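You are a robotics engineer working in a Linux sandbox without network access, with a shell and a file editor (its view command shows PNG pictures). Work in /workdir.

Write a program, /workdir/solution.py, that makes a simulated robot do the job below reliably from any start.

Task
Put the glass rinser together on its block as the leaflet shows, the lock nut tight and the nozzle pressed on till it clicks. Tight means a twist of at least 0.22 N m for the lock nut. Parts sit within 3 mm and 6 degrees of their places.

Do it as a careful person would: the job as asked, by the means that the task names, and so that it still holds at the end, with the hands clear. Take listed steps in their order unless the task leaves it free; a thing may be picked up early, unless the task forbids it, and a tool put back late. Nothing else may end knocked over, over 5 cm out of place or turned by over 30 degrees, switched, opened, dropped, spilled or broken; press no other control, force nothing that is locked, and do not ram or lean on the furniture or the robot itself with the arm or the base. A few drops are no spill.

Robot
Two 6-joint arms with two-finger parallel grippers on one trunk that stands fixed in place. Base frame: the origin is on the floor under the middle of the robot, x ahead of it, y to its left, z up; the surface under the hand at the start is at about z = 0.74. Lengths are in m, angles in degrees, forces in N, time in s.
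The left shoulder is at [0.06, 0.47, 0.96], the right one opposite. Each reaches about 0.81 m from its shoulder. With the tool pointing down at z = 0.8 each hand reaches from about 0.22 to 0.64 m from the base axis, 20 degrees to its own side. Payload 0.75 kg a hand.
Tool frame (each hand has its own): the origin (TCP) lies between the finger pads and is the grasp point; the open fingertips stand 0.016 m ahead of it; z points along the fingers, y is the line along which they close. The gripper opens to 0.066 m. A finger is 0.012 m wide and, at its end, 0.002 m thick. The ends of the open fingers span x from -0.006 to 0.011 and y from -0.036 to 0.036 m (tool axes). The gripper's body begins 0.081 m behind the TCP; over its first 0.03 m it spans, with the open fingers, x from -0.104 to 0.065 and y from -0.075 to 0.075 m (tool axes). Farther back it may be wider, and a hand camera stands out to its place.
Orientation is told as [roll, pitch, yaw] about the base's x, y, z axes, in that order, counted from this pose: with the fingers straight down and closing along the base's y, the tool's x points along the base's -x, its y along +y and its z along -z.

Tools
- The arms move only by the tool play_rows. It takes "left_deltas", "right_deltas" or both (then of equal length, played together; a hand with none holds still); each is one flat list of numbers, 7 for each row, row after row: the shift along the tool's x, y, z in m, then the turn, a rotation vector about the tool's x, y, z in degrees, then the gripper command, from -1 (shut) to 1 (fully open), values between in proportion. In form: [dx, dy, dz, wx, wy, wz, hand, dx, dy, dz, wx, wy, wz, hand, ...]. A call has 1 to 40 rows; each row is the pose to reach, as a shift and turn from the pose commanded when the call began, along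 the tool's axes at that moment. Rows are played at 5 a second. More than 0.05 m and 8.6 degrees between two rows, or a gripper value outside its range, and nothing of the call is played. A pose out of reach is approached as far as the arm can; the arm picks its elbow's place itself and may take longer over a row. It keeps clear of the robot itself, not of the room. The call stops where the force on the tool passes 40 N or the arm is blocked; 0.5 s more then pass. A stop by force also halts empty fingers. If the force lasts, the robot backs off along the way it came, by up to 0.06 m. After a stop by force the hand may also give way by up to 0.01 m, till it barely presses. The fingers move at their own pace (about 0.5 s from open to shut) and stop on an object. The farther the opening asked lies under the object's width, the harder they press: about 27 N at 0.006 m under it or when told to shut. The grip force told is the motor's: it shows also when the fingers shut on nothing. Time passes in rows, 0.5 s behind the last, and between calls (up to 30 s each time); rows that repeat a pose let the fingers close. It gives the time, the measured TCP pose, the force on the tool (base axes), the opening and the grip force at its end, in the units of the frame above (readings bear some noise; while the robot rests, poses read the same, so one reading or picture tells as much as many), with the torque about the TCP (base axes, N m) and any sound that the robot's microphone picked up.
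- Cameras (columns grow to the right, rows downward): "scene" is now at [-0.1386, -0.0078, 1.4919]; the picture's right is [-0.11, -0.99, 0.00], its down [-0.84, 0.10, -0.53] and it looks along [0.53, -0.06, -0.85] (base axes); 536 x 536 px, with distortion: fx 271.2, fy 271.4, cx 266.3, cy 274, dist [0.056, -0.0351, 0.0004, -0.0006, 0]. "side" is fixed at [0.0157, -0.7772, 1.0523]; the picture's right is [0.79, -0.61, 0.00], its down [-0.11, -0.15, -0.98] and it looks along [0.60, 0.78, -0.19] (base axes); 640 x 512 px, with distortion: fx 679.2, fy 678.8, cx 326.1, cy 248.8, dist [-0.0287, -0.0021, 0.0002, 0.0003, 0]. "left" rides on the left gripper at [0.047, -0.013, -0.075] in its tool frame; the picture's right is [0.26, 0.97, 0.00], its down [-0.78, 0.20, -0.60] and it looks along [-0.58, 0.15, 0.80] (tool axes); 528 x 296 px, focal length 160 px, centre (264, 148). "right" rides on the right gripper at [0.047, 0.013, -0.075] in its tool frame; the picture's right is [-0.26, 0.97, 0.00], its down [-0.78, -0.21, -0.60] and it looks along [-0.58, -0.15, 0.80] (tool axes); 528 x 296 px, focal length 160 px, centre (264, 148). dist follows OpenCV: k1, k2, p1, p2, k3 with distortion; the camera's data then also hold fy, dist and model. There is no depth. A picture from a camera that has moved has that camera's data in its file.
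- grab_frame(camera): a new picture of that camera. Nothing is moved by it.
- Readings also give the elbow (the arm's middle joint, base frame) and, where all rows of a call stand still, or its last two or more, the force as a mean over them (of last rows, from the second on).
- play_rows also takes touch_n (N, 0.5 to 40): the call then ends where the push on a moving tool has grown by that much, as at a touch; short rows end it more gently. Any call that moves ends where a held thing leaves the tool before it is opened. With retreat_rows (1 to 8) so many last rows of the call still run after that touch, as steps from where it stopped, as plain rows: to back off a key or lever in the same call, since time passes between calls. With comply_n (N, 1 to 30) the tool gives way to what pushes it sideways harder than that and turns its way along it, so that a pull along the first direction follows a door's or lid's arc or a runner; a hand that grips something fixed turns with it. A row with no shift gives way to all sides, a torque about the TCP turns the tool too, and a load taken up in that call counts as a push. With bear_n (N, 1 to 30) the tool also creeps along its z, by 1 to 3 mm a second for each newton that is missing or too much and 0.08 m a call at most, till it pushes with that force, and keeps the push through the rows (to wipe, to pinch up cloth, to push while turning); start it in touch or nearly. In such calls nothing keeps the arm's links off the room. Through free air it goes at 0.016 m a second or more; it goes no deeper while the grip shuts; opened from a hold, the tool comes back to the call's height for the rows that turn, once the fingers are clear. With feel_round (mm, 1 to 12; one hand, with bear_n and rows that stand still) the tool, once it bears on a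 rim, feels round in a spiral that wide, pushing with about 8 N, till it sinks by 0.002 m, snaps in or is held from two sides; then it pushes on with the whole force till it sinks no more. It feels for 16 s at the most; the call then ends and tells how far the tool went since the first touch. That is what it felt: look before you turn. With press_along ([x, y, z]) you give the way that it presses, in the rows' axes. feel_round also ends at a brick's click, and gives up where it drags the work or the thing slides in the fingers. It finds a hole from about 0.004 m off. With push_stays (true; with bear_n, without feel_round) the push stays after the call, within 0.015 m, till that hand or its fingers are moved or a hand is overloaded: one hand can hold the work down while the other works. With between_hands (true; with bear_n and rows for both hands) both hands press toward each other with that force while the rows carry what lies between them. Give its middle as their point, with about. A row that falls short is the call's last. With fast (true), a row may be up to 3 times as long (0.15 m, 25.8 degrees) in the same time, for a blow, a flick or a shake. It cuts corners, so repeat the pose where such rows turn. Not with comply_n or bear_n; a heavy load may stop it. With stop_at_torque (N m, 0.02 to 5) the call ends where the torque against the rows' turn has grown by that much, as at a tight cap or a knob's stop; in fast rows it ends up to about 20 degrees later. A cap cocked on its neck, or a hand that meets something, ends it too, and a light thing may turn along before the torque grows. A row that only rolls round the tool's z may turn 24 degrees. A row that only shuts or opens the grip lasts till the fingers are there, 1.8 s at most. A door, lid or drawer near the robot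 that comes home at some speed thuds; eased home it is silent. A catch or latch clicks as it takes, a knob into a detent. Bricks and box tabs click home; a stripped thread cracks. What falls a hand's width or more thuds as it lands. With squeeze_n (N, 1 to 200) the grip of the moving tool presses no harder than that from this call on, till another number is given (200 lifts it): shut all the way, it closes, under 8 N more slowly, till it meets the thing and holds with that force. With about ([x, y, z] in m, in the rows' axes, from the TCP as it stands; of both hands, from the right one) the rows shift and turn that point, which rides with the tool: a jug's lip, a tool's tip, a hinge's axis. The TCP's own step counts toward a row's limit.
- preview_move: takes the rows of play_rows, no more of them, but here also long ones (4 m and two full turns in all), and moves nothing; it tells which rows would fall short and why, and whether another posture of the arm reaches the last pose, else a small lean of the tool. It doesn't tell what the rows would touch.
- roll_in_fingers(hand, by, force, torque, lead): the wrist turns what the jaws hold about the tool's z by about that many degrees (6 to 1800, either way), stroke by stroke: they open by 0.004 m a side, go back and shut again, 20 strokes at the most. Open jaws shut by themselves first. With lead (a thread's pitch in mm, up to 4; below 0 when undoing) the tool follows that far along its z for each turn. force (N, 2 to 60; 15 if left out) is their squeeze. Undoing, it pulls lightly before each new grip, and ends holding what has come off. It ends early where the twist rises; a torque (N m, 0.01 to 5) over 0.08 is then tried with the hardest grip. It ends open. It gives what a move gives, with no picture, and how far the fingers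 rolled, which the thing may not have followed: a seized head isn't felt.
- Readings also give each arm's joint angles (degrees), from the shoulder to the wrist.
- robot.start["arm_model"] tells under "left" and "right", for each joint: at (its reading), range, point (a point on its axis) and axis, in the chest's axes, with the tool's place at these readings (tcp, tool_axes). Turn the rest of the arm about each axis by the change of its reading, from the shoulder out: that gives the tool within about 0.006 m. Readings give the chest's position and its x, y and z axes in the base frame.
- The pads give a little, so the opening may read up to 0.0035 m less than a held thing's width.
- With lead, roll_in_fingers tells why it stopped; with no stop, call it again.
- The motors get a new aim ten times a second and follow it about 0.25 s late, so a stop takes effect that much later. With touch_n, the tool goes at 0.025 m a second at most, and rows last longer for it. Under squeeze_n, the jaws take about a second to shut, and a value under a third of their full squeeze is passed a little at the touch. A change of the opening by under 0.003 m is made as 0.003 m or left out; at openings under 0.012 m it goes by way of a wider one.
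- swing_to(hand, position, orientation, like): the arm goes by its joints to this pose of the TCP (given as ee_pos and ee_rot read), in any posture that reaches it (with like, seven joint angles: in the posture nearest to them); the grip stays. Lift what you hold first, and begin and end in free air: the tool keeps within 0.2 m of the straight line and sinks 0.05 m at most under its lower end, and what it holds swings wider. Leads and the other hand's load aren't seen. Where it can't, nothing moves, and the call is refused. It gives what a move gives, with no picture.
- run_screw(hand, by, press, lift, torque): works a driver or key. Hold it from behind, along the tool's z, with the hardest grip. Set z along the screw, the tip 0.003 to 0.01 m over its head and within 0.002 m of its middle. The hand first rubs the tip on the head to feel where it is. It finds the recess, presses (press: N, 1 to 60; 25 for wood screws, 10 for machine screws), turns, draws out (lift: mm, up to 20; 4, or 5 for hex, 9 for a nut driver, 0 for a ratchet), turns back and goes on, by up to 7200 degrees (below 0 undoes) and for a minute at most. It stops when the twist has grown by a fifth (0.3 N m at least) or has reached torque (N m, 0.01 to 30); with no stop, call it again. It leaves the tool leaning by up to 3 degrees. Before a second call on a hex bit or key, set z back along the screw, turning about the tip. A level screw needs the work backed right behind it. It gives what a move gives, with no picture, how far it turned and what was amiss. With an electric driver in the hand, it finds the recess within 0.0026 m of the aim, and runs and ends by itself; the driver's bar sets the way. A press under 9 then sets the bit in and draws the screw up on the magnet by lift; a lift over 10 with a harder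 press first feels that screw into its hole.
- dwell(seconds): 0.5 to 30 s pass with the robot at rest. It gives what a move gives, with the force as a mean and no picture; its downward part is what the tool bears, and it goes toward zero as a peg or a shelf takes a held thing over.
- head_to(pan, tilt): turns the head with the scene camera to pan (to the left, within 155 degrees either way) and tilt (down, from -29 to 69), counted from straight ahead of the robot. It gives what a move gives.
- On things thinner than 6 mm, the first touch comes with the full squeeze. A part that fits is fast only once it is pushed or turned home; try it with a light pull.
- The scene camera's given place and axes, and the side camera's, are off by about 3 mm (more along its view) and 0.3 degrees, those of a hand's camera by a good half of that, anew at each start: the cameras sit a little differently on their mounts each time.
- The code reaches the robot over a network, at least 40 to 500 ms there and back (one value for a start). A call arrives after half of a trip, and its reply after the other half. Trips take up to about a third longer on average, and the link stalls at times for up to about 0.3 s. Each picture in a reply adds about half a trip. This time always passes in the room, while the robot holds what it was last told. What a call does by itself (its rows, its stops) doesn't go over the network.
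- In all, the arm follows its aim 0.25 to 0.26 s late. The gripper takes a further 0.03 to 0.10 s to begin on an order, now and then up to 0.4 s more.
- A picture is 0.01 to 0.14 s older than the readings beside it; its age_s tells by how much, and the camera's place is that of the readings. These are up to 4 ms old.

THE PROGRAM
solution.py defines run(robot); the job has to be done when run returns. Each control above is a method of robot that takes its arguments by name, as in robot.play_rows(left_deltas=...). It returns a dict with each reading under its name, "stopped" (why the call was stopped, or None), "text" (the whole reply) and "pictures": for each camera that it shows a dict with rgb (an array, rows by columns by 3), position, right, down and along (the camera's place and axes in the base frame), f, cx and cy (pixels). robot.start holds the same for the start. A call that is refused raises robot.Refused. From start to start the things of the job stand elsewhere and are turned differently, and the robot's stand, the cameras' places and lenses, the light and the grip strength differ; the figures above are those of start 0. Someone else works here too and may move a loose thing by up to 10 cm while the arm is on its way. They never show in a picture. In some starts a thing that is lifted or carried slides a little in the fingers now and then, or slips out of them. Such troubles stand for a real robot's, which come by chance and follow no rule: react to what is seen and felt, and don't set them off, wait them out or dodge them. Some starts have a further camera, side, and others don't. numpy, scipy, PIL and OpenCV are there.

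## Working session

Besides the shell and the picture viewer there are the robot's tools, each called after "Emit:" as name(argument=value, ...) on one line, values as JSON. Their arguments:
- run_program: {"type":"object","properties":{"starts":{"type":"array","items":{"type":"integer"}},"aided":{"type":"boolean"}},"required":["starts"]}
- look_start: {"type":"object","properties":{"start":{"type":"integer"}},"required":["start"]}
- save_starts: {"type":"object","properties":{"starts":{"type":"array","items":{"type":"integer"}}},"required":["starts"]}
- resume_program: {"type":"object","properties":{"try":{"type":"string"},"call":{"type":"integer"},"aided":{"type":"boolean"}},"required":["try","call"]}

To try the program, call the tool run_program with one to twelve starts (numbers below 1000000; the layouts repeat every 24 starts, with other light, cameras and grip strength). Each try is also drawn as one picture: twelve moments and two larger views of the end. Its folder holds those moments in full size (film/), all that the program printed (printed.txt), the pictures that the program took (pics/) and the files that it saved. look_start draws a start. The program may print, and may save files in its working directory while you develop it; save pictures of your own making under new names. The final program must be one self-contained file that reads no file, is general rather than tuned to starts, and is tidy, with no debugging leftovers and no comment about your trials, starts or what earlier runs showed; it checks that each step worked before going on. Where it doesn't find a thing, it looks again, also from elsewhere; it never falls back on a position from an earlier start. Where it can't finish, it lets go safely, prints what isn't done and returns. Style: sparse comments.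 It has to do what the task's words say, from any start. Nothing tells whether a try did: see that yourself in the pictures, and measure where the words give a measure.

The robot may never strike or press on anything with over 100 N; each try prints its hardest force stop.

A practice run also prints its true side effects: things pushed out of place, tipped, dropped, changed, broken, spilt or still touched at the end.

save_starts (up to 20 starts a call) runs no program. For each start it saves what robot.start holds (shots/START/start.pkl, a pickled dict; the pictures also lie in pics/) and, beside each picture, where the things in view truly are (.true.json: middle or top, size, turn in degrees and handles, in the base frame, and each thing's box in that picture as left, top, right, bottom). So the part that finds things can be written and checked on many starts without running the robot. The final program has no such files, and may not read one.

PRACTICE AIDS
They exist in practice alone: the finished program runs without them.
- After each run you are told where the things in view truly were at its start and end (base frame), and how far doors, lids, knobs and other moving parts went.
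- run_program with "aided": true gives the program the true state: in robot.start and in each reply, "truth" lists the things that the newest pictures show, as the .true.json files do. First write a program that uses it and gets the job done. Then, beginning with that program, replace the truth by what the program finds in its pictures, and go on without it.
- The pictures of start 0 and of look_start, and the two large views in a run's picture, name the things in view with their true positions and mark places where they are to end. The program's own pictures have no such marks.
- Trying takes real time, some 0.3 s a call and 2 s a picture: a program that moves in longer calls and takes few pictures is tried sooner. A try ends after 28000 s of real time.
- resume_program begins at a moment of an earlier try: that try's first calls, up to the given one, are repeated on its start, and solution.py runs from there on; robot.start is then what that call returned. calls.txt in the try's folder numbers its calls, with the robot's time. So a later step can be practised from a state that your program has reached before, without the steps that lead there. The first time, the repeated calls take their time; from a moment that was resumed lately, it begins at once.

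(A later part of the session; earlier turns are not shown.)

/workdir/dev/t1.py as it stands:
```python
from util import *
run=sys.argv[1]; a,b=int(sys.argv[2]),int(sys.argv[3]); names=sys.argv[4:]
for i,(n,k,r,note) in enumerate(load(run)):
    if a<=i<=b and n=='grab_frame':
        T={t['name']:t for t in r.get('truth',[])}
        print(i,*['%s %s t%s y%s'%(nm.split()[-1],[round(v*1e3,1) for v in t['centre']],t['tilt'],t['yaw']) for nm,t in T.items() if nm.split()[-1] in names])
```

```bash
cd /workdir/src; cat shapes.py search.py devlog.py devtail.py
```

```text
# ---------------------------------------------------------------- the parts


def polygon(corners, z):
    return [[(*a, z), (*b, z)] for a, b in zip(corners, np.roll(corners, -1, 0))]


def hexagon(flats):
    return [flats / np.sqrt(3) * rot_z((k + 0.5) * np.pi / 3)[:2, 0] for k in range(6)]


def tray_rim(x, y, z, corner=20):
    return ([[(s * x, corner - y, z), (s * x, y - corner, z)] for s in (-1, 1)] +
            [[(corner - x, s * y, z), (x - corner, s * y, z)] for s in (-1, 1)])


def star_pads(near, far, half, z):
    edges = [[(near, half, z), (far, half, z)], [(near, -half, z), (far, -half, z)], [(far, -half, z), (far, half, z)]]
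    return np.concatenate([np.array(edges) @ rot_z(k * 0.4 * np.pi).T for k in range(5)])


class Tray(Shape):
    def curves(self, eye):
        """Each side shows its foot from outside and its lip from inside."""
        outside = [(eye - lip[0]) @ unit(lip.mean(0) * [1, 1, 0]) > 0.1 * eye[2] for lip in self.lines[:4]]
        return [], [self.lines[i + 4 * int(out)] for i, out in enumerate(outside)]


def ring(inner, outer, height, **more):
    return Shape([(0, inner, outer), (height, inner, outer)], **more)


TRAY = Tray(lines=tray_rim(132.6, 122.6, 11.6) + tray_rim(132.7, 122.7, 0.4))
CARD = [(0, -210, 0), (0, 210, 0), (135, 210, 265), (135, -210, 265)]
LEAFLET = Shape(lines=list(zip(CARD, np.roll(CARD, 1, 0))))
CARD_FACE = np.vstack([np.linspace((0, y, 0), (135, y, 265), 25) for y in range(-210, 211, 12)]) * MM
# The cups and ribs of the left tray.
FITTINGS = np.vstack([ring(0, r, top).skin + np.array([x, y, 0]) * MM
                      for x, y, r, top in ((0, 80, 11, 16), (-80.5, 70, 10, 9), (-80, 0, 6, 8))] +
                     [Shape(lines=[[(-15, y + side, z), (15, y + side, z)] for side in (-2.5, 2.5) for z in (8, 13)]).skin
                      for y in (19, -15, -62, -90)])
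DISH_FLOOR = ring(0, 55, 4).skin
SHAPES = {
    'block': Shape([(2, 0, 59.7), (39, 0, 59.7)], polygon(hexagon(30), 39.7)),
    'body': Shape([(0, 0, 13.8), (26.4, 0, 13.8), (26.4, 0, 20), (29.5, 0, 20), (29.5, 7.8, 12.4), (47.5, 7.8, 12.4),
                   (50, 7.8, 11.35)], polygon(hexagon(28), 0) + [[(*c, 0), (*c, 26.4)] for c in hexagon(28)],
                  faint=[(0, 1), (1, 1), (4, 0), (5, 0), (5, 1)]),
    'ball': Shape([(0, 0, 2), (3, 0, 5), (9, 0, 5), (12, 0, 2)], sphere=(6, 5.8), faint=[(k, 1) for k in range(4)]),
    'spring': ring(4.5, 6, 18),
    'plunger': Shape([(0, 0, 6.9), (36, 0, 6.9), (36, 0, 4.5), (52.7, 0, 4.5), (54, 0, 3.5)]),
    'seal': ring(13, 24.8, 4),
    'dish': Shape([(0, 13, 63.6), (4, 13, 63.6), (4, 60.8, 63.6), (20, 60.8, 63.6)], faint=[(1, 1), (2, 1)]),
    'washer': ring(12.85, 19.8, 3),
    'nut': ring(12.66, 18.65, 12),
    'boot': ring(7.2, 13.4, 16),
    'star': ring(4.8, 11.8, 8, lines=star_pads(16, 47.5, 3, 7), faint=[(0, 0), (0, 1)]),
    'nozzle': Shape([(0, 0, 8.4), (14.5, 0, 8.4), (23, 0, 2)], sphere=(14.5, 8.4), faint=[(1, 1), (2, 1)])}

# ---------------------------------------------------------------- finding things
# Red and blue against green, as logarithms, and how far each may be off.
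HUES = {'teal': (-0.2, -0.02, 0.1, 0.08), 'wood': (0.15, -0.27, 0.07, 0.11), 'brass': (0.15, -0.68, 0.16, 0.36),
        'orange': (0.39, -0.35, 0.14, 0.14), 'red': (0.62, -0.11, 0.28, 0.11), 'blue': (-0.25, 0.18, 0.14, 0.11),
        'black': (0, 0, 0.1, 0.1), 'white': (0, -0.03, 0.08, 0.1), 'steel': (-0.02, -0.01, 0.11, 0.1)}
# In the order of search: what is found first is left out of account afterwards.
COLOURS = {'block': 'wood', 'dish': 'white', 'star': 'blue', 'body': 'brass', 'nut': 'brass', 'washer': 'orange',
           'ball': 'red', 'seal': 'black', 'boot': 'black', 'plunger': 'white', 'nozzle': 'steel', 'spring': 'steel'}
LYING = {'body': 80, 'spring': 90, 'plunger': 90, 'boot': 90, 'nozzle': 90}
HEXAGONS = ('block', 'body')
PERCH = {'seal': 9 * MM, 'washer': 9 * MM, 'star': 12 * MM, 'ball': 8 * MM}
CELL, CELLS = 3 * MM, (167, 441)
BENCH = grid(*[(n // 2 * CELL, CELL) for n in CELLS], 0) + [0.5, 0, TABLE]


def upright(T):
    return T[2, 2] > 0.8


def heading(T):
    return np.arctan2(T[1, 0], T[0, 0])


def near(p, radius, points=BENCH):
    return np.linalg.norm(points[..., :2] - p[:2], axis=-1) < radius


def least_edges(name):
    """The share of its edges that a part shows as long as it is in its place."""
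    return 0.25 if COLOURS[name] == 'steel' else 0.4


def agreement(thing, views, others):
    sightings = [Sighting(view, thing, others) for view in views]
    return sum(s.agreement() * s.share for s in sightings) / (sum(s.share for s in sightings) + 0.1)


class Bench:
    """What is known of the things on the table."""

    def __init__(self):
        self.things, self.whites, self.stack = {}, {}, ['block']

    def __getitem__(self, name):
        return self.things[name]

    def __iter__(self):
        return iter(list(self.things.values()))

    @property
    def trays(self):
        return [thing for thing in self if thing.shape is TRAY]

    def floor(self, points, without):
        """The height of what a loose part would stand on at these places."""
        z = np.full(len(points), TABLE)
        for tray in self.trays:
            z[(abs(apply(inverse(tray.pose), points)) < [0.1326, 0.1226, 1]).all(1)] += 4 * MM
        for name, top in (('block', 40 * MM), ('dish', 4 * MM)):
            if name in self.things and without not in (name, 'block') and not self[name].hand:
                foot = self[name].pose[:3, 3]
                z[np.linalg.norm((points - foot)[:, :2], axis=1) < 0.06] = foot[2] + top
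        return z

    def ceiling(self, start, end):
        """A height that clears all that stands near this way."""
        way = np.linspace(start[:2], end[:2], 12)
        return max([apply(thing.pose, thing.shape.skin)[:, 2].max() for thing in self if thing.name in SHAPES and
                    not thing.hand and np.linalg.norm(way - thing.middle[:2], axis=1).min() < 0.15] + [TABLE + 0.06])

    def obstacles(self, without):
        points = [apply(thing.pose, thing.shape.skin) for thing in self if thing is not without and not thing.hand]
        points += [apply(tray.pose, TRAY.skin * [0.977, 0.975, 1]) for tray in self.trays]
        return np.vstack(points + [apply(self['left tray'].pose, FITTINGS), apply(self['leaflet'].pose, CARD_FACE)])

    def hue(self, view, colour):
        if view.name not in self.whites:
            uv = view.project(BENCH[BENCH[:, 0] < 0.39][::7])
            white = np.median(sample(view.rgb, uv[sample(view.clear, uv, cv2.INTER_NEAREST) > 0]), 0)
            self.whites[view.name] = white / white.mean()
        r, g, b = np.log(view.rgb / self.whites[view.name] + 12).transpose(2, 0, 1)
        red, blue, red_spread, blue_spread = HUES[colour]
        return np.maximum(1 - 0.5 * ((r - g - red) / red_spread) ** 2 - 0.5 * ((b - g - blue) / blue_spread) ** 2, 0)

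    def likeness(self, view, colour):
        """For each pixel, how much it looks like a part of this colour."""
        like = self.hue(view, colour)
        if colour in ('black', 'white', 'steel'):
            light = np.log(view.rgb.mean(2) + 12)
            light = (light - np.median(light[view.clear > 0])) * view.clear
            if colour == 'black':
                return like * np.clip(-5 * light - 1.3, 0, 1)
            if colour == 'steel':
                return like * np.clip(np.sqrt(abs(cv2.cornerMinEigenVal(light, 7))) * 12 - 0.2, 0, 1)
            light -= cv2.medianBlur(np.clip(light * 100 + 128, 0, 255).astype(np.uint8), 51) / np.float32(100) - 1.28
            contrast = np.clip(10 * np.maximum(light, -0.3 * light) - 0.3, 0, 1)
            on_tray = np.zeros_like(view.clear)
            for tray in self.trays:
                view.hull(on_tray, apply(tray.pose, TRAY.skin * 0.97), 1)
            like *= np.maximum(contrast, on_tray)
        return like

    def tint(self, thing, views):
        """How much the top face of a part has the part's colour."""
        colour, (z, inner, outer) = COLOURS[thing.name], thing.shape.levels[1 if thing.name == 'dish' else -1]
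        points, values = apply(thing.pose, ring(0, (0.4 * inner + 0.6 * outer) / MM, 0).skin + UP * z), []
        for view in views:
            uv, like = view.project(points), (self.hue if colour == 'white' else self.likeness)(view, colour)
            values += list(sample(like.astype(np.float32), uv)[sample(view.clear, uv, cv2.INTER_NEAREST) > 0])
        return sum(values) / max(len(values), 1)

    def evidence(self, name, views, explained):
        """A function that tells for sets of points (set, point, 3) how much they have the part's colour."""
        colour, maps = COLOURS[name], []
        for view in views:
            free = np.ones_like(view.clear)
            for thing in explained:
                pale = colour in ('white', 'steel') and thing.name != 'block'
                if thing.shape is not TRAY and (pale or COLOURS.get(thing.name, colour) == colour):
                    beside = np.ones_like(free)
                    view.hull(beside, apply(thing.placed(view), thing.shape.skin), 0)
                    if thing.name == 'dish' and 'dish' in self.stack:
                        view.hull(beside, apply(thing.pose, DISH_FLOOR), 1)
                    free &= beside
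            free = cv2.erode(free, np.ones((5, 5), np.uint8)) * view.clear
            maps.append(np.dstack([self.likeness(view, colour) * free, free]).astype(np.float32))

        def weigh(points):
            total = np.zeros((len(points), 2))
            for view, both in zip(views, maps):
                far = np.linalg.norm(points[:, 0] - view.camera[:3, 3], axis=1)
                near = far < (0.45 if view.name in SIDE else 1.5)
                total[near] += sample(both, view.project(points[near])).mean(1)
            return total[:, 0] / (total[:, 1] + 0.5)
        return weigh

    def guesses(self, name, weigh, where):
        """The likeliest poses by colour, for each way that the part can rest."""
        shape = SHAPES[name]
        inside = shape.cloud(max(shape.radius, shape.height / 2) / 2.5, 3 * MM)
        rests = [np.eye(4)] + ([frame(p=UP * PERCH[name])] if name in PERCH else [])
        if name in LYING:
            lying = frame(rot_y(LYING[name] * DEG)) @ frame(p=-UP * shape.height / 2)
            rests.append(shifted(lying, -UP * apply(lying, shape.skin)[:, 2].min()))
        floor = np.c_[BENCH[:, :2], self.floor(BENCH, name)]
        for rest in rests:
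            rough, tilt = np.zeros(CELLS), not upright(rest)
            rough.flat[where] = weigh(floor[where, None] + apply(rest, UP * shape.height / 2))
            places = floor[np.argsort(-cv2.blur(rough, [2 * int(shape.radius / CELL) + 1] * 2), None)[:600]]
            yaws = range(0, 360, 15) if tilt else range(0, 72, 6) if name == 'star' else [0]
            rests = [frame(rot_z(yaw * DEG)) @ rest for yaw in yaws]
            merit = np.array([weigh(places[:, None] + apply(T, inside)) for T in rests])
            for _ in range(3):
                k, i = np.unravel_index(merit.argmax(), merit.shape)
                if merit[k, i] > 0.12:
                    yield shifted(rests[k], places[i])
                    if tilt:
                        yield shifted(rests[k - 12], places[i])
                merit[:, np.linalg.norm((places - places[i])[:, :2], axis=1) < max(shape.radius, 0.012)] = 0

    def fit(self, thing, views, span=4 * MM, rise=0.3 * MM, tilt=0.0):
        """Bring a thing from about its place onto its edges. Gives how well they agree."""
        spread = [3 * MM, 3 * MM, rise, tilt, tilt, 5 * DEG * (thing.name in ('star', 'leaflet') or not upright(thing.pose))]
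        thing.put(thing.pose, spread, frame(p=thing.middle))
        moves = grid((span, span / 7), (span, span / 7), 0, 0, 0, 0 if upright(thing.pose) else (12 * DEG, 4 * DEG))
        thing.motion.value = moves[sweep(thing, views, moves, self).argmax()]
        thing.put(thing.pose, spread, frame(p=thing.middle))
        adjust([(view, thing) for view in views], [thing.motion], (2, 1.5, 1.2), self)
        return agreement(thing, views, self)

    def turn(self, thing, views):
        """Find which way a hexagon is turned, by its straight edges alone."""
        levels = thing.shape.levels / MM
        corners = Shape(levels, thing.shape.lines / MM, faint=list(product(range(len(levels)), (0, 1))))
        tries = [Thing(thing.name, corners, thing.pose @ frame(rot_z(a * DEG))) for a in range(-30, 30)]
        others = [other for other in self if other is not thing]
        merit = np.array([sweep(t, views, np.zeros((1, 6)), others)[0] for t in tries])
        thing.put(tries[np.argmax(sum(np.roll(merit, k) for k in range(-2, 3)))].pose)

    def find(self, name, views, where, least):
        """Look for a part in these cells of the bench; keep it if that share of its edges shows."""
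        self.things.pop(name, None)
        later = list(COLOURS)[list(COLOURS).index(name):]
        weigh = self.evidence(name, views, [t for t in self if t.name not in later or t.name in self.stack])
        inside, best = SHAPES[name].cloud(4 * MM, 3 * MM), (0.04, None)
        self.tried = []  # dev
        for pose in self.guesses(name, weigh, where):
            thing = Thing(name, SHAPES[name], pose)
            edges = self.fit(thing, views, max(4 * MM, thing.shape.radius / 5))
            if name in HEXAGONS:
                self.turn(thing, views)
                edges = self.fit(thing, views)
            merit = edges ** 2 * weigh(apply(thing.pose, inside)[None])[0] * (1 if upright(pose) else 0.85)
            self.tried.append((edges, merit / max(edges, 1e-6) ** 2, thing))  # dev
            if edges > least and merit > best[0]:
                best = merit, thing
        if best[1]:
            self.things[name] = best[1]
        return best[1]

    def lay_out(self, view):
        """Trays, leaflet and block, from the head's picture."""
        self.things = {}
        cells = BENCH.reshape(*CELLS, 3) + UP * 6 * MM
        teal = (cv2.blur(sample(self.hue(view, 'teal'), view.project(cells)), (3, 3)) > 0.4).astype(np.uint8)
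        _, labels, stats, _ = cv2.connectedComponentsWithStats(cv2.morphologyEx(teal, cv2.MORPH_OPEN, np.ones((3, 3))))
        for label in 1 + np.flatnonzero(stats[1:, cv2.CC_STAT_AREA] > 2500):
            centre, _, angle = cv2.minAreaRect(cells[labels == label][:, :2].astype(np.float32))
            name = 'left tray' if centre[1] > 0 else 'right tray'
            self.things[name] = Thing(name, TRAY, frame(rot_z(wrap(angle, 90) * DEG), [*centre, TABLE]))
        leaflet = Thing('leaflet', LEAFLET, frame(p=[0.72, 0, TABLE]))
        moves = grid((0.06, 5 * MM), (0.3, 5 * MM), 0, 0, 0, (10 * DEG, 2 * DEG))
        leaflet.motion.value = moves[sweep(leaflet, [view], moves).argmax()]
        self.fit(leaflet, [view])
        self.things['leaflet'] = leaflet
        self.find('block', [view], BENCH[:, 0] < 0.72, 0.3)
        return len(self.things) == 4

    def calibrate(self, views):
        """Fit the arms' linkages to their pictures of the trays and the block. Gives how well each arm's agree."""
        marks, mine = self.trays + [self['block']], {hand: [v for v in views if v.name == hand] for hand in SIDE}
        unknowns = []
        for mark in marks:
            mark.put(mark.pose, [8 * MM, 8 * MM, 0, 0, 0, DEG * (mark.shape is TRAY)])
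        for hand in SIDE:
            linkage = mine[hand][0].arms[hand][0]
            adjust([(v, fingers_of(v)) for v in mine[hand]], [linkage.mount_error], (14, 10, 7, 5, 3, 2, 1.2))
            for view in mine[hand]:
                view.clear = view.uncovered()
            unknowns += [linkage.offsets, linkage.foot_error]
        adjust([(v, mark) for v in views for mark in marks], unknowns + [mark.motion for mark in marks],
               (24, 24, 16, 16, 12, 8, 6, 4, 3, 2), marks)
        self.turn(self['block'], views)
        self['block'].put(self['block'].pose, [8 * MM, 8 * MM, 0, 0, 0, 5 * DEG])
        adjust([(v, mark) for v in views for mark in marks], unknowns + [mark.motion for mark in marks], (2, 1.5, 1.2), marks)
        return [np.mean([agreement(mark, mine[hand], marks) for mark in marks]) for hand in SIDE]

import pickle, time, base64, traceback
STATE = None
LINES = []
def say(*a):
    LINES.append(' '.join(np.array2string(np.asarray(x, float), precision=1, suppress_small=True, max_line_width=200) if isinstance(x, np.ndarray) else '%.4g' % x if isinstance(x, float) else str(x) for x in a))
def fmt(T): return '%s tilt %s' % ((T[:3, 3] * 1e3).round(1), np.degrees(np.arcsin(np.clip(T[:2, 2], -1, 1))).round(1))
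NAMES={'holding block':'block','valve body':'body','valve ball':'ball','valve spring':'spring','plunger':'plunger','rubber seal':'seal','drip dish':'dish','fibre washer':'washer','lock nut':'nut','rubber boot':'boot','press star':'star','spray nozzle':'nozzle'}
TRUTH = {}
def tpose(n):
    t=TRUTH[n]; return frame(rot_z(np.radians(t['yaw']+90*(n[:4]=='tray'))),[*t['centre'][:2],t['foot_top_z'][0]])
def tr(n):
    t=TRUTH.get(n); return '<%s %s %s t%s y%s>'%(n,[round(v*1e3) for v in t['centre']],[round(v*1e3) for v in t['foot_top_z']],t['tilt'],t['yaw']) if t else ''
class Logged:
    def __init__(s, robot):
        s.r = robot; s.start = robot.start; s.Refused = robot.Refused; s.log = [('start', {}, s.strip(robot.start), {})]; s.note = {}; s.t0 = time.time(); s.states = {}
    def strip(s, r):
        for t in r.get('truth',[]):
            n='tray'+'LR'[t['centre'][1]<0] if t['name']=='parts tray' else NAMES.get(t['name'])
            if n: TRUTH[n]=t
        d = {k: v for k, v in r.items() if k not in ('pictures',)}
        d['pictures'] = {c: {k: v for k, v in p.items() if k != 'rgb'} for c, p in r.get('pictures', {}).items()}
        return d
    def __getattr__(s, n):
        f = getattr(s.r, n)
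        def g(**k):
            r = f(**k); s.note['wall'] = time.time() - s.t0; s.log.append((n, k, s.strip(r), dict(s.note)))
            for l in r.get('text', '').split('\n'):
                if not l.startswith(('left_', 'right_', 'left j', 'right j', 'chest', 'head', 'time', 'taken', 'stops so')) and l: say('   !', len(s.log) - 1, l)
            return r
        return g
    def save(s):
        pickle.dump(s.log, open('log.pkl', 'wb')); pickle.dump(s.states, open('states.pkl', 'wb')); open('dev.txt', 'w').write('\n'.join(LINES) + '\nwall %d sim %s\n' % (time.time() - s.t0, [e[2]['time_s'] for e in s.log if 'time_s' in e[2]][-1]))

# dev tail
def off(t, view=None):
    P = t.placed(view) if view else t.pose; T = TRUTH.get(t.name)
    if not T: return ''
    m = apply(P, UP * t.shape.height / 2 + [.0045 * (t.name == 'star'), 0, 0]); s = 'at %s err %s tilt %.0f/%s' % (np.round(np.array(T['centre']) * 1e3).astype(int), ((m - T['centre']) * 1e3).round(1), np.degrees(np.arccos(np.clip(P[2, 2], -1, 1))), T['tilt'])
    return s + (' yawerr %.0f' % wrap(heading(P) / DEG - T['yaw'], 60) if t.name in HEXAGONS else '')
def report(b, n):
    say('  found' if n in b.things else '  NOT found', n, off(b[n]) if n in b.things else tr(n), *['%d,%d%s' % (e * 100, c * 100, '' if upright(t.pose) else 'L') for e, c, t in sorted(b.tried, key=lambda x: -x[0] ** 2 * x[1])[:3]])
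def _keep(s, tag):
    tag = tag.replace('fit the ', '').replace(' ', '_'); s.robot.note['tag'] = tag; b = s.bench
    while tag in s.robot.states: tag += '+'
    s.robot.states[tag] = pickle.dumps(dict(call=len(s.robot.log) - 1, tag=tag, things={t.name: (t.pose, t.hand) for t in b}, whites=b.whites, stack=b.stack, hand=s.arm.hand, truth=TRUTH,
        job={k: v for k, v in s.__dict__.items() if k not in ('robot', 'bench', 'arms', 'arm', 'held', 'stack_views')},
        arms={h: dict(d={k: v for k, v in a.__dict__.items() if k not in ('robot', 'linkage')}, m=a.linkage.told_mount, v=[a.linkage.offsets.value, a.linkage.foot_error.value, a.linkage.mount_error.value]) for h, a in s.arms.items()}))
    say('STATE', tag, len(s.robot.log) - 1, 't', s.arm.reply['time_s']); s.robot.save()
    if tag == UNTIL: raise SystemExit
def _restore(s, S):
    b = s.bench; TRUTH.update(S['truth'])
    for h, d in S['arms'].items():
        a = s.arms[h]; a.__dict__.update(d['d']); a.linkage = l = Linkage(h, d['m']); l.offsets.value, l.foot_error.value, l.mount_error.value = d['v']
    for n, (P, h) in S['things'].items():
        t = b.things[n] = Thing(n, SHAPES.get(n, LEAFLET if n == 'leaflet' else TRAY), P, h)
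        if h: s.held = t
    b.whites, b.stack, s.arm = S['whites'], S['stack'], s.arms[S['hand']]; s.__dict__.update(S['job'])
def _resume(s, todo):
    global JOB
    JOB = s
    if not STATE: return todo
    _restore(s, STATE); tag = STATE['tag'].rstrip('+').replace('_held', '').replace('click', 'nozzle')
    return todo[[t[0].replace('fit the ', '').replace(' ', '_') for t in todo].index(tag):]
Job.keep, Job.resume, Job.trial = _keep, _resume, lambda *a: None
if STATE:
    def _arm(s, robot, hand): s.robot, s.hand, s.snapped = robot, hand, False
    Arm.__init__ = _arm
UNTIL = None
_run = run
def run(robot):
    robot = Logged(robot)
    try:
        _run(robot)
    except SystemExit: pass
    except Exception: say(traceback.format_exc()); print('CRASH')
    finally: robot.save()
```

```bash
cd /workdir; grep -v "settle\|in hand" runs/050_start112/dev.txt | cut -c1-220 | head -90
```

```text
STATE find_the_parts 0 t 0
calibrated [86.9 79.7] [-1.  -0.2  0.3  3.5  0.2 -2.6] [ 0.5 -0.3 -0.2 -1.2 -0.4  2.1]
  found dish at [ 593 -215  754] err [1.7 0.9 0.6] tilt 0/0 58,53
  found star at [ 472 -123  760] err [3.9 7.4 0.3] tilt 0/0 66,37 44,30 18,13
  found body at [578 418 765] err [ 0.3  1.3 -0.1] tilt 0/0 yawerr 10 67,63 33,50L 33,45L
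  found nut at [620 249 750] err [0.5 2.2 0.2] tilt 0/0 93,69 14,33 14,33
  found washer at [538 179 754] err [0.7 1.9 0.5] tilt 0/0 92,49 59,47 16,8
  found ball at [682 259 746] err [3.3 1.9 0.1] tilt 0/0 64,40 65,31 43,26
  found seal at [538 257 755] err [ 0.1  2.2 -0.2] tilt 0/0 79,80 47,71 21,17
  found boot at [580 335 752] err [ 0.4  2.2 -0.1] tilt 0/0 89,71 50,59L 48,59L
  found plunger at [425 327 771] err [0.6 1.4 0.3] tilt 0/0 69,83 37,57 24,40L
  found nozzle at [ 463 -235  756] err [ 1.5  1.6 -0.5] tilt 0/0 66,51 38,32L 36,29L
  found spring at [491 226 753] err [0.9 1.6 0. ] tilt 0/0 70,77 39,45L 39,45L
STATE bring_the_block_within_reach 34 t 70.3
  found block at [581  38 760] err [1.1 1.1 0.7] tilt 0/0 yawerr -1 83,76
  spread 17 0 [0.8 0.5 0.9]
  drawn 18.6 0.2 [9.5 6.9 3.1]
  found block at [341   5 760] err [0.8 1.2 1. ] tilt 0/0 yawerr -1 77,74
STATE body 54 t 154.7
  stack block 0.0527 at [275 -23 760] err [67.4 26.   1. ] tilt 0/0 yawerr -0
  found body at [578 418 765] err [0.2 1.5 1.5] tilt 0/0 yawerr -2 71,62 31,41L 27,43L
  hold cost 0.1318 clear, slant, lean, q5, opening, pad 26.3 0 0 -3.554 37 [ 0. -0. 37.]
  over body 0.6334 at [578 418 765] err [0.6 1.7 1.5] tilt 0/0 yawerr -2
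  at body 0.5506 at [578 418 765] err [0.8 1.9 1.5] tilt 0/0 yawerr -2
  grip 23.8 22.4
STATE body_held 71 t 196.5
  down 9 short 9.304 [ 2.4 -2.9  9.1] [0.9, -2.1, 10.2] <body [343, -1, 805] [778, 831] t3 y111.0> <block [275, -23, 760] [740, 780] t0 y170.0>
CAUGHT body
  down 9 short 9.409 [ 1.  -2.1  9.3] [-2.1, 2.6, 9.1] <body [343, 0, 805] [779, 831] t2 y111.0> <block [275, -23, 760] [740, 780] t0 y170.0>
CAUGHT body
  down 9 short 9.171 [ 3.5 -3.5  9.1] [-0.5, 0.4, 9.0] <body [343, 0, 805] [779, 831] t2 y112.0> <block [275, -23, 760] [740, 780] t0 y170.0>
CAUGHT body
  down 9 short 9.405 [ 1.6 -2.3  9.4] [-1.4, 0.6, 9.8] <body [342, -1, 805] [780, 830] t1 y112.0> <block [275, -23, 760] [740, 780] t0 y170.0>
CAUGHT body
MISHAP the body catches on the block
  stack block 0.09217 at [275 -23 760] err [72.6 22.5  1. ] tilt 0/0 yawerr -3
STATE body_held+ 118 t 283.3
  down 9 short -0.4339 [ 3.2  0.6 -0.4] [-0.5, -0.7, 0.2] <body [349, -1, 795] [770, 821] t1 y108.0> <block [275, -23, 760] [740, 780] t0 y170.0>
  SEATED? body 0.2149 0.2933 tint 0.62658244 high -0.2094 at [352   1 765] err [-2.9  3.3 25.8] tilt 3/0 yawerr -19
  stack block 0.1152 at [275 -23 760] err [71.6 23.6  1. ] tilt 0/0 yawerr -15
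MISHAP the body is not in its place
  SEATED? body 0.2125 0.3131 tint 0.58918524 high -0.2181 at [352   1 765] err [-5.8  3.4 25.6] tilt 6/0 yawerr 19
  stack block 0.1095 at [275 -23 760] err [70.6 25.4  1. ] tilt 0/0 yawerr 23
  NOT found body <body [352, 1, 765] [740, 790] t0 y114.0> 22,33 22,30L 18,31L
  search [300. 100. 740.]
  NOT found body <body [352, 1, 765] [740, 790] t0 y114.0> 29,35 24,28L 22,27L
  search [ 300. -100.  740.]
  NOT found body <body [352, 1, 765] [740, 790] t0 y114.0> 32,28L 30,31L 22,33
  search [420. 100. 740.]
  NOT found body <body [352, 1, 765] [740, 790] t0 y114.0> 35,31 26,23L 26,24L
  search [ 420. -100.  740.]
  NOT found body <body [352, 1, 765] [740, 790] t0 y114.0> 30,30L 31,24L 27,28L
  search [540. 100. 740.]
  NOT found body <body [352, 1, 765] [740, 790] t0 y114.0> 28,26 23,23L 24,20L
  search [ 540. -100.  740.]
  NOT found body <body [352, 1, 765] [740, 790] t0 y114.0>
  search [300. 300. 740.]
  NOT found body <body [352, 1, 765] [740, 790] t0 y114.0>
  search [ 300. -300.  740.]
  NOT found body <body [352, 1, 765] [740, 790] t0 y114.0>
  search [420. 300. 740.]
  NOT found body <body [352, 1, 765] [740, 790] t0 y114.0> 45,19L 38,24L 34,28
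  search [ 420. -300.  740.]
  NOT found body <body [352, 1, 765] [740, 790] t0 y114.0> 27,15L 21,12L 22,9L
  search [540. 300. 740.]
  NOT found body <body [352, 1, 765] [740, 790] t0 y114.0> 37,34 34,26L 31,22L
  search [ 540. -300.  740.]
  NOT found body <body [352, 1, 765] [740, 790] t0 y114.0>
  search [300. 500. 740.]
  NOT found body <body [352, 1, 765] [740, 790] t0 y114.0>
  search [ 300. -500.  740.]
  NOT found body <body [352, 1, 765] [740, 790] t0 y114.0> 39,13L 36,15L 27,12
  search [420. 500. 740.]
  NOT found body <body [352, 1, 765] [740, 790] t0 y114.0>
  search [ 420. -500.  740.]
  NOT found body <body [352, 1, 765] [740, 790] t0 y114.0> 31,14L 27,15 27,13L
  search [540. 500. 740.]
  NOT found body <body [352, 1, 765] [740, 790] t0 y114.0>
  search [ 540. -500.  740.]
  NOT found body <body [352, 1, 765] [740, 790] t0 y114.0> 34,20L 34,21L 32,20L
wall 775 sim 633.9
```

```bash
cd /workdir; python3 dev/t1.py 050_start112 34 60 block | cut -c1-200; sed -n 44,60p runs/050_start112/calls.txt | cut -c1-200; cat runs/050_start112/printed.txt | head; ls runs/050_start112 | head -20
```

```text
34 block [581.0, 38.0, 760.0] t0 y169.0
36 block [581.0, 38.0, 760.0] t0 y169.0
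38 block [581.0, 38.0, 760.0] t0 y169.0
40 block [581.0, 38.0, 760.0] t0 y169.0
50 block [341.0, 5.0, 760.0] t0 y171.0
52 block [341.0, 5.0, 760.0] t0 y171.0
54 block [341.0, 5.0, 760.0] t0 y171.0
56 block [275.0, -23.0, 760.0] t0 y170.0
58 block [275.0, -23.0, 760.0] t0 y170.0
60 block [275.0, -23.0, 760.0] t0 y170.0
44 128.8 s play_rows
45 130.3 s play_rows
46 132.1 s play_rows
47 133.6 s play_rows
48 135.7 s play_rows
49 142.2 s play_rows
50 142.4 s grab_frame
51 149.8 s play_rows
52 149.9 s grab_frame
53 154.7 s play_rows
54 154.9 s grab_frame
55 158.3 s play_rows
56 158.4 s grab_frame
57 161.4 s play_rows
58 161.6 s grab_frame
59 167.7 s play_rows
60 167.9 s grab_frame
Stopped: the body is nowhere to be seen. Not done: fit the body, fit the ball, fit the spring, fit the plunger, fit the seal, fit the dish, fit the washer, fit the nut, tighten the nut, feel the flats of the nut, fit the boot, fit the star, fit the nozzle, stand the nozzle upright, put the block back
calls.txt
dev.txt
film
film.png
log.pkl
pics
printed.txt
solution.py
states.pkl
```

```bash
cd /workdir; grep -v "settle" runs/050_start124/dev.txt | awk '/STATE dish/{f=1} f' | cut -c1-220 | head -50
```

```text
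STATE dish 238 t 582.3
  stack block 0.646 at [338  10 760] err [ 0.9 -1.5  0.6] tilt 0/0 yawerr -4
  stack body 0.617 at [338  10 791] err [ 2.3 -1.5  0. ] tilt 0/0 yawerr -3
  stack plunger 0.5965 at [338   9 827] err [ 2.  -1.3  0. ] tilt 3/2
  stack seal 0.8635 at [339  10 798] err [ 0.9 -1.9  0. ] tilt 0/0
  found dish at [ 593 -165  754] err [ 0.8 -1.7  1. ] tilt 0/0 76,53 17,34 13,28
  hold cost 1.032 clear, slant, lean, q5, opening, pad 7.83 0 0 34.91 16 [-10.5 -59.7  10. ]
  over dish 0.5074 at [ 593 -165  754] err [ 0.9 -1.6  1. ] tilt 0/0
  at dish 0.4903 at [ 593 -165  754] err [ 0.9 -1.6  1. ] tilt 0/0
  grip 2.2 32.9
  in hand [ 0.2 -0.3  1.   4.   0.3 -0. ] 0.5768 at [ 592 -167  774] err [ 0.9 -1.7  0.3] tilt 4/4
STATE dish_held 260 t 636.1
   ! 261 stopped in row 7 (right hand): the held thing left the tool; the commanded pose is now the measured one
MISHAP stopped in row 7 (right hand): the held thing left the tool; the commanded pose is now the measured one
  NOT found dish <dish [566, -277, 758] [739, 778] t8 y-94.0>
  search [ 540. -100.  740.]
  NOT found dish <dish [566, -277, 758] [739, 778] t8 y-94.0> 31,24
  search [ 540. -300.  740.]
  found dish at [ 566 -277  758] err [ 5.3  0.8 -8.1] tilt 0/8 50,48
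  found dish at [ 566 -277  758] err [ 3.1 -1.7 -8.4] tilt 0/8 43,54
  hold cost 0.1193 clear, slant, lean, q5, opening, pad 61.13 0 0 4.209 16 [ 10.5 -59.7  10. ]
  over dish 0.31 at [ 566 -277  758] err [ 2.9  0.6 -8.4] tilt 0/8
MISHAP the dish has been moved
  found dish at [ 566 -277  758] err [ 3.  -1.4 -8.4] tilt 0/8 47,53
  hold cost 0.1184 clear, slant, lean, q5, opening, pad 60.91 0 0 4.238 16 [ 10.5 -59.7  10. ]
  over dish 0.3039 at [ 566 -277  758] err [ 3.1  0.6 -8.4] tilt 0/8
MISHAP the dish has been moved
  found dish at [ 566 -277  758] err [ 3.2 -1.7 -7.8] tilt 0/8 47,52
  hold cost 0.1194 clear, slant, lean, q5, opening, pad 61.39 0 0 4.206 16 [ 10.5 -59.7  10. ]
  over dish 0.3164 at [ 566 -277  758] err [ 3.1  0.6 -7.8] tilt 0/8
MISHAP the dish has been moved
  found dish at [ 566 -277  758] err [ 3.2 -2.1 -7.6] tilt 0/8 47,52
  hold cost 0.1207 clear, slant, lean, q5, opening, pad 61.89 0 0 4.161 16 [ 10.5 -59.7  10. ]
  over dish 0.3084 at [ 566 -277  758] err [ 3.3 -0.1 -7.6] tilt 0/8
MISHAP the dish has been moved
wall 992 sim 795.1
```

```bash
cd /workdir; awk '/STATE nozzle_held/{f=1} f' runs/050_start118/dev.txt | cut -c1-260 | head -40; echo; awk '/STATE nozzle_held/{f=1} f' runs/050_start103/dev.txt | cut -c1-260 | head -24; cat dev/noz.py
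```

```text
STATE nozzle_held 533 t 1131
  in hand [ 0.4  0.1 -0.6 -0.5  2.  -0. ] 0.7623 at [337  12 876] err [4.2 0.1 2.1] tilt 2/1
  in hand [ 0.3  0.2  0.2  0.1  1.  -0. ] 0.543 at [339  12 874] err [3.9 0.4 1.3] tilt 1/1
    settle [0.9 0.1 0.4] trim [0.5 0.9 1.3]
    settle [1.9 1.3 0.7] trim [-0.4  0.3  1. ]
    settle [ 0.7  0.6 -3.2] trim [-0.7  0.   2.5]
    settle [-0.3 -1.3  0.1] trim [-0.6  0.7  2.4]
    settle [-2.  -0.5 -2.1] trim [0.4 0.9 3.5]
    settle [ 0.7 -0.4  1.6] trim [0.1 1.1 2.7]
STATE click 545 t 1150
  press 12.5 [1.1 2.2 2.8] [1.3, 3.0, 17.0] <nozzle [338, 12, 860] [843, 876] t41 y-50.0> <plunger [335, 6, 827] [799, 854] t7 y140.0> <boot [335, 7, 827] [819, 836] t3 y64.0>
  press 15 [1.5 2.4 2.6] [3.6, 4.4, 19.9] <nozzle [338, 12, 859] [843, 876] t41 y-50.0> <plunger [335, 7, 827] [799, 854] t6 y137.0> <boot [335, 6, 827] [819, 835] t0 y63.0>
  press 18 [1.6 2.6 2.5] [2.9, 4.4, 20.0] <nozzle [338, 12, 859] [843, 876] t41 y-50.0> <plunger [335, 7, 827] [799, 854] t6 y133.0> <boot [335, 6, 827] [819, 835] t1 y65.0>
  press 21 [1.6 2.7 2.3] [2.8, 2.3, 23.7] <nozzle [338, 12, 859] [843, 876] t41 y-50.0> <plunger [335, 7, 827] [799, 854] t6 y133.0> <boot [336, 6, 827] [819, 836] t3 y65.0>
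  press 25 [-0.2 -0.2 -7.6] [3.8, 5.4, 20.5] <nozzle [337, 10, 857] [841, 873] t35 y-50.0> <plunger [334, 6, 823] [795, 851] t7 y134.0> <boot [335, 5, 826] [818, 834] t1 y67.0>
wall 1751 sim 1214.5

STATE nozzle_held 551 t 1228
  in hand [-0.  -0.  -0.5 -0.   0.5 -0. ] 0.7512 at [341   0 878] err [-1.   1.   1.4] tilt 0/1
  in hand [-0.   0.  -0.4  0.2  0.4 -0. ] 0.7042 at [340   2 878] err [-0.3  0.6  0.4] tilt 0/1
    settle [-1.1  1.   1. ] trim [1.1 0.6 0.3]
    settle [0.5 0.1 0.3] trim [0.9 0.6 0.2]
STATE click 559 t 1242
   ! 561 heard: snap
  press 12.5 [-1.6 -1.5 -2.5] [-0.9, -1.9, 13.7] <nozzle [343, -3, 856] [843, 869] t4 y-52.0> <plunger [344, -2, 827] [799, 854] t4 y-127.0> <boot [344, -1, 827] [819, 835] t1 y-20.0>
STATE stand_the_nozzle_upright 564 t 1249
  stack dish 0.6928 at [345  -1 810] err [-1.2  0.9  0. ] tilt 0/0
  stack washer 0.5599 at [345   0 805] err [1.1 0.7 0.5] tilt 0/0
  stack nut 0.6246 at [345   0 813] err [-0.3 -0.1 -0. ] tilt 0/0
  stack boot 0.5966 at [344  -1 827] err [ 0.7  1.7 -0. ] tilt 0/0
  stack star 0.5958 at [341  -4 839] err [5.5 2.2 0.5] tilt 5/3
  stack nozzle 0.5773 at [343  -2 856] err [ 2.3  0.5 -0.5] tilt 0/3
  lean [ 1.6 -1.4] <nut [345, 0, 813] [807, 819] t0 y-36.0> <boot [344, -1, 827] [819, 835] t0 y-20.0> <plunger [344, -1, 827] [799, 854] t3 y-125.0> <star [341, -4, 839] [833, 846] t3 y-136.0> <nozzle [343, -2, 856] [843, 869] t3 y-51.0>
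STATE put_the_block_back 568 t 1255
  shoved [343.8 -57.2 740. ] 0.792 at [351 -62 810] err [-0.3  2.1  0. ] tilt 0/0 <block [352, -62, 760] [740, 780] t0 y-90.0>
  shoved [487.  -57.2 739.9] 0.6178 at [482 -47 810] err [-0.4  0.9  0. ] tilt 0/0 <block [483, -46, 760] [740, 780] t0 y-87.0>
wall 1755 sim 1321.2
from core import *
PAD=np.array([1,0,12.6])*MM
ims=[]
for d in sorted(glob.glob('/workdir/runs/04[05]_start*')+glob.glob('/workdir/runs/050_start*')):
    run=os.path.basename(d); st=pickle.load(open(d+'/states.pkl','rb'))
    if 'nozzle_held' not in st: continue
    L,TH=state(run,'nozzle_held'); B=Bench(); B.things={n:t for n,t in TH.items() if n in SHAPES}; hold=B['nozzle'].pose; s0=B['star'].pose; p0=B['plunger'].pose
    S=[s for s in shots(run) if s['note'].get('tag')=='nozzle_held']; s=S[-1]; v=mkview(s,L); n=B['nozzle']
    n.put(hold,[.5*MM,.4*MM,MM,DEG,1.5*DEG,0],frame(p=PAD)); adjust([(v,n)],[n.motion],(3,2,1.5,1.2),B)
    e=B.fit(B['star'],[v],3*MM,0,3*DEG); N=n.placed(v); T=s['truth']
    ts=truepose('star',T['press star'])[:2,3]; tn=np.array(T['spray nozzle']['centre'][:2])
    top=apply(p0,UP*.054); mid=apply(p0,UP*.0395); ax=B['nut'].middle
    print(run[:3],run[9:],'e %.2f gap %.1f'%(e,N[2,3]/MM-854),'star moved',((B['star'].middle-apply(s0,UP*.004))[:2]/MM).round(1),'star-plunger',((apply(s0,UP*.004)-mid)[:2]/MM).round(1),'top-mid',((top-mid)[:2]/MM).round(1),'mid-ax',((mid-ax)[:2]/MM).round(1),'noz-star',((apply(N,UP*.0115)-B['star'].middle)[:2]/MM).round(1),'true',((tn-ts)/MM).round(1))
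    ims.append(label(show(v,[n,B['star'],B['plunger']],list(B),sc=2,box=(v.project(B['star'].middle),75)),run[9:]))
montage(ims[3:5]+ims[8:10]+ims[-4:],4)
```

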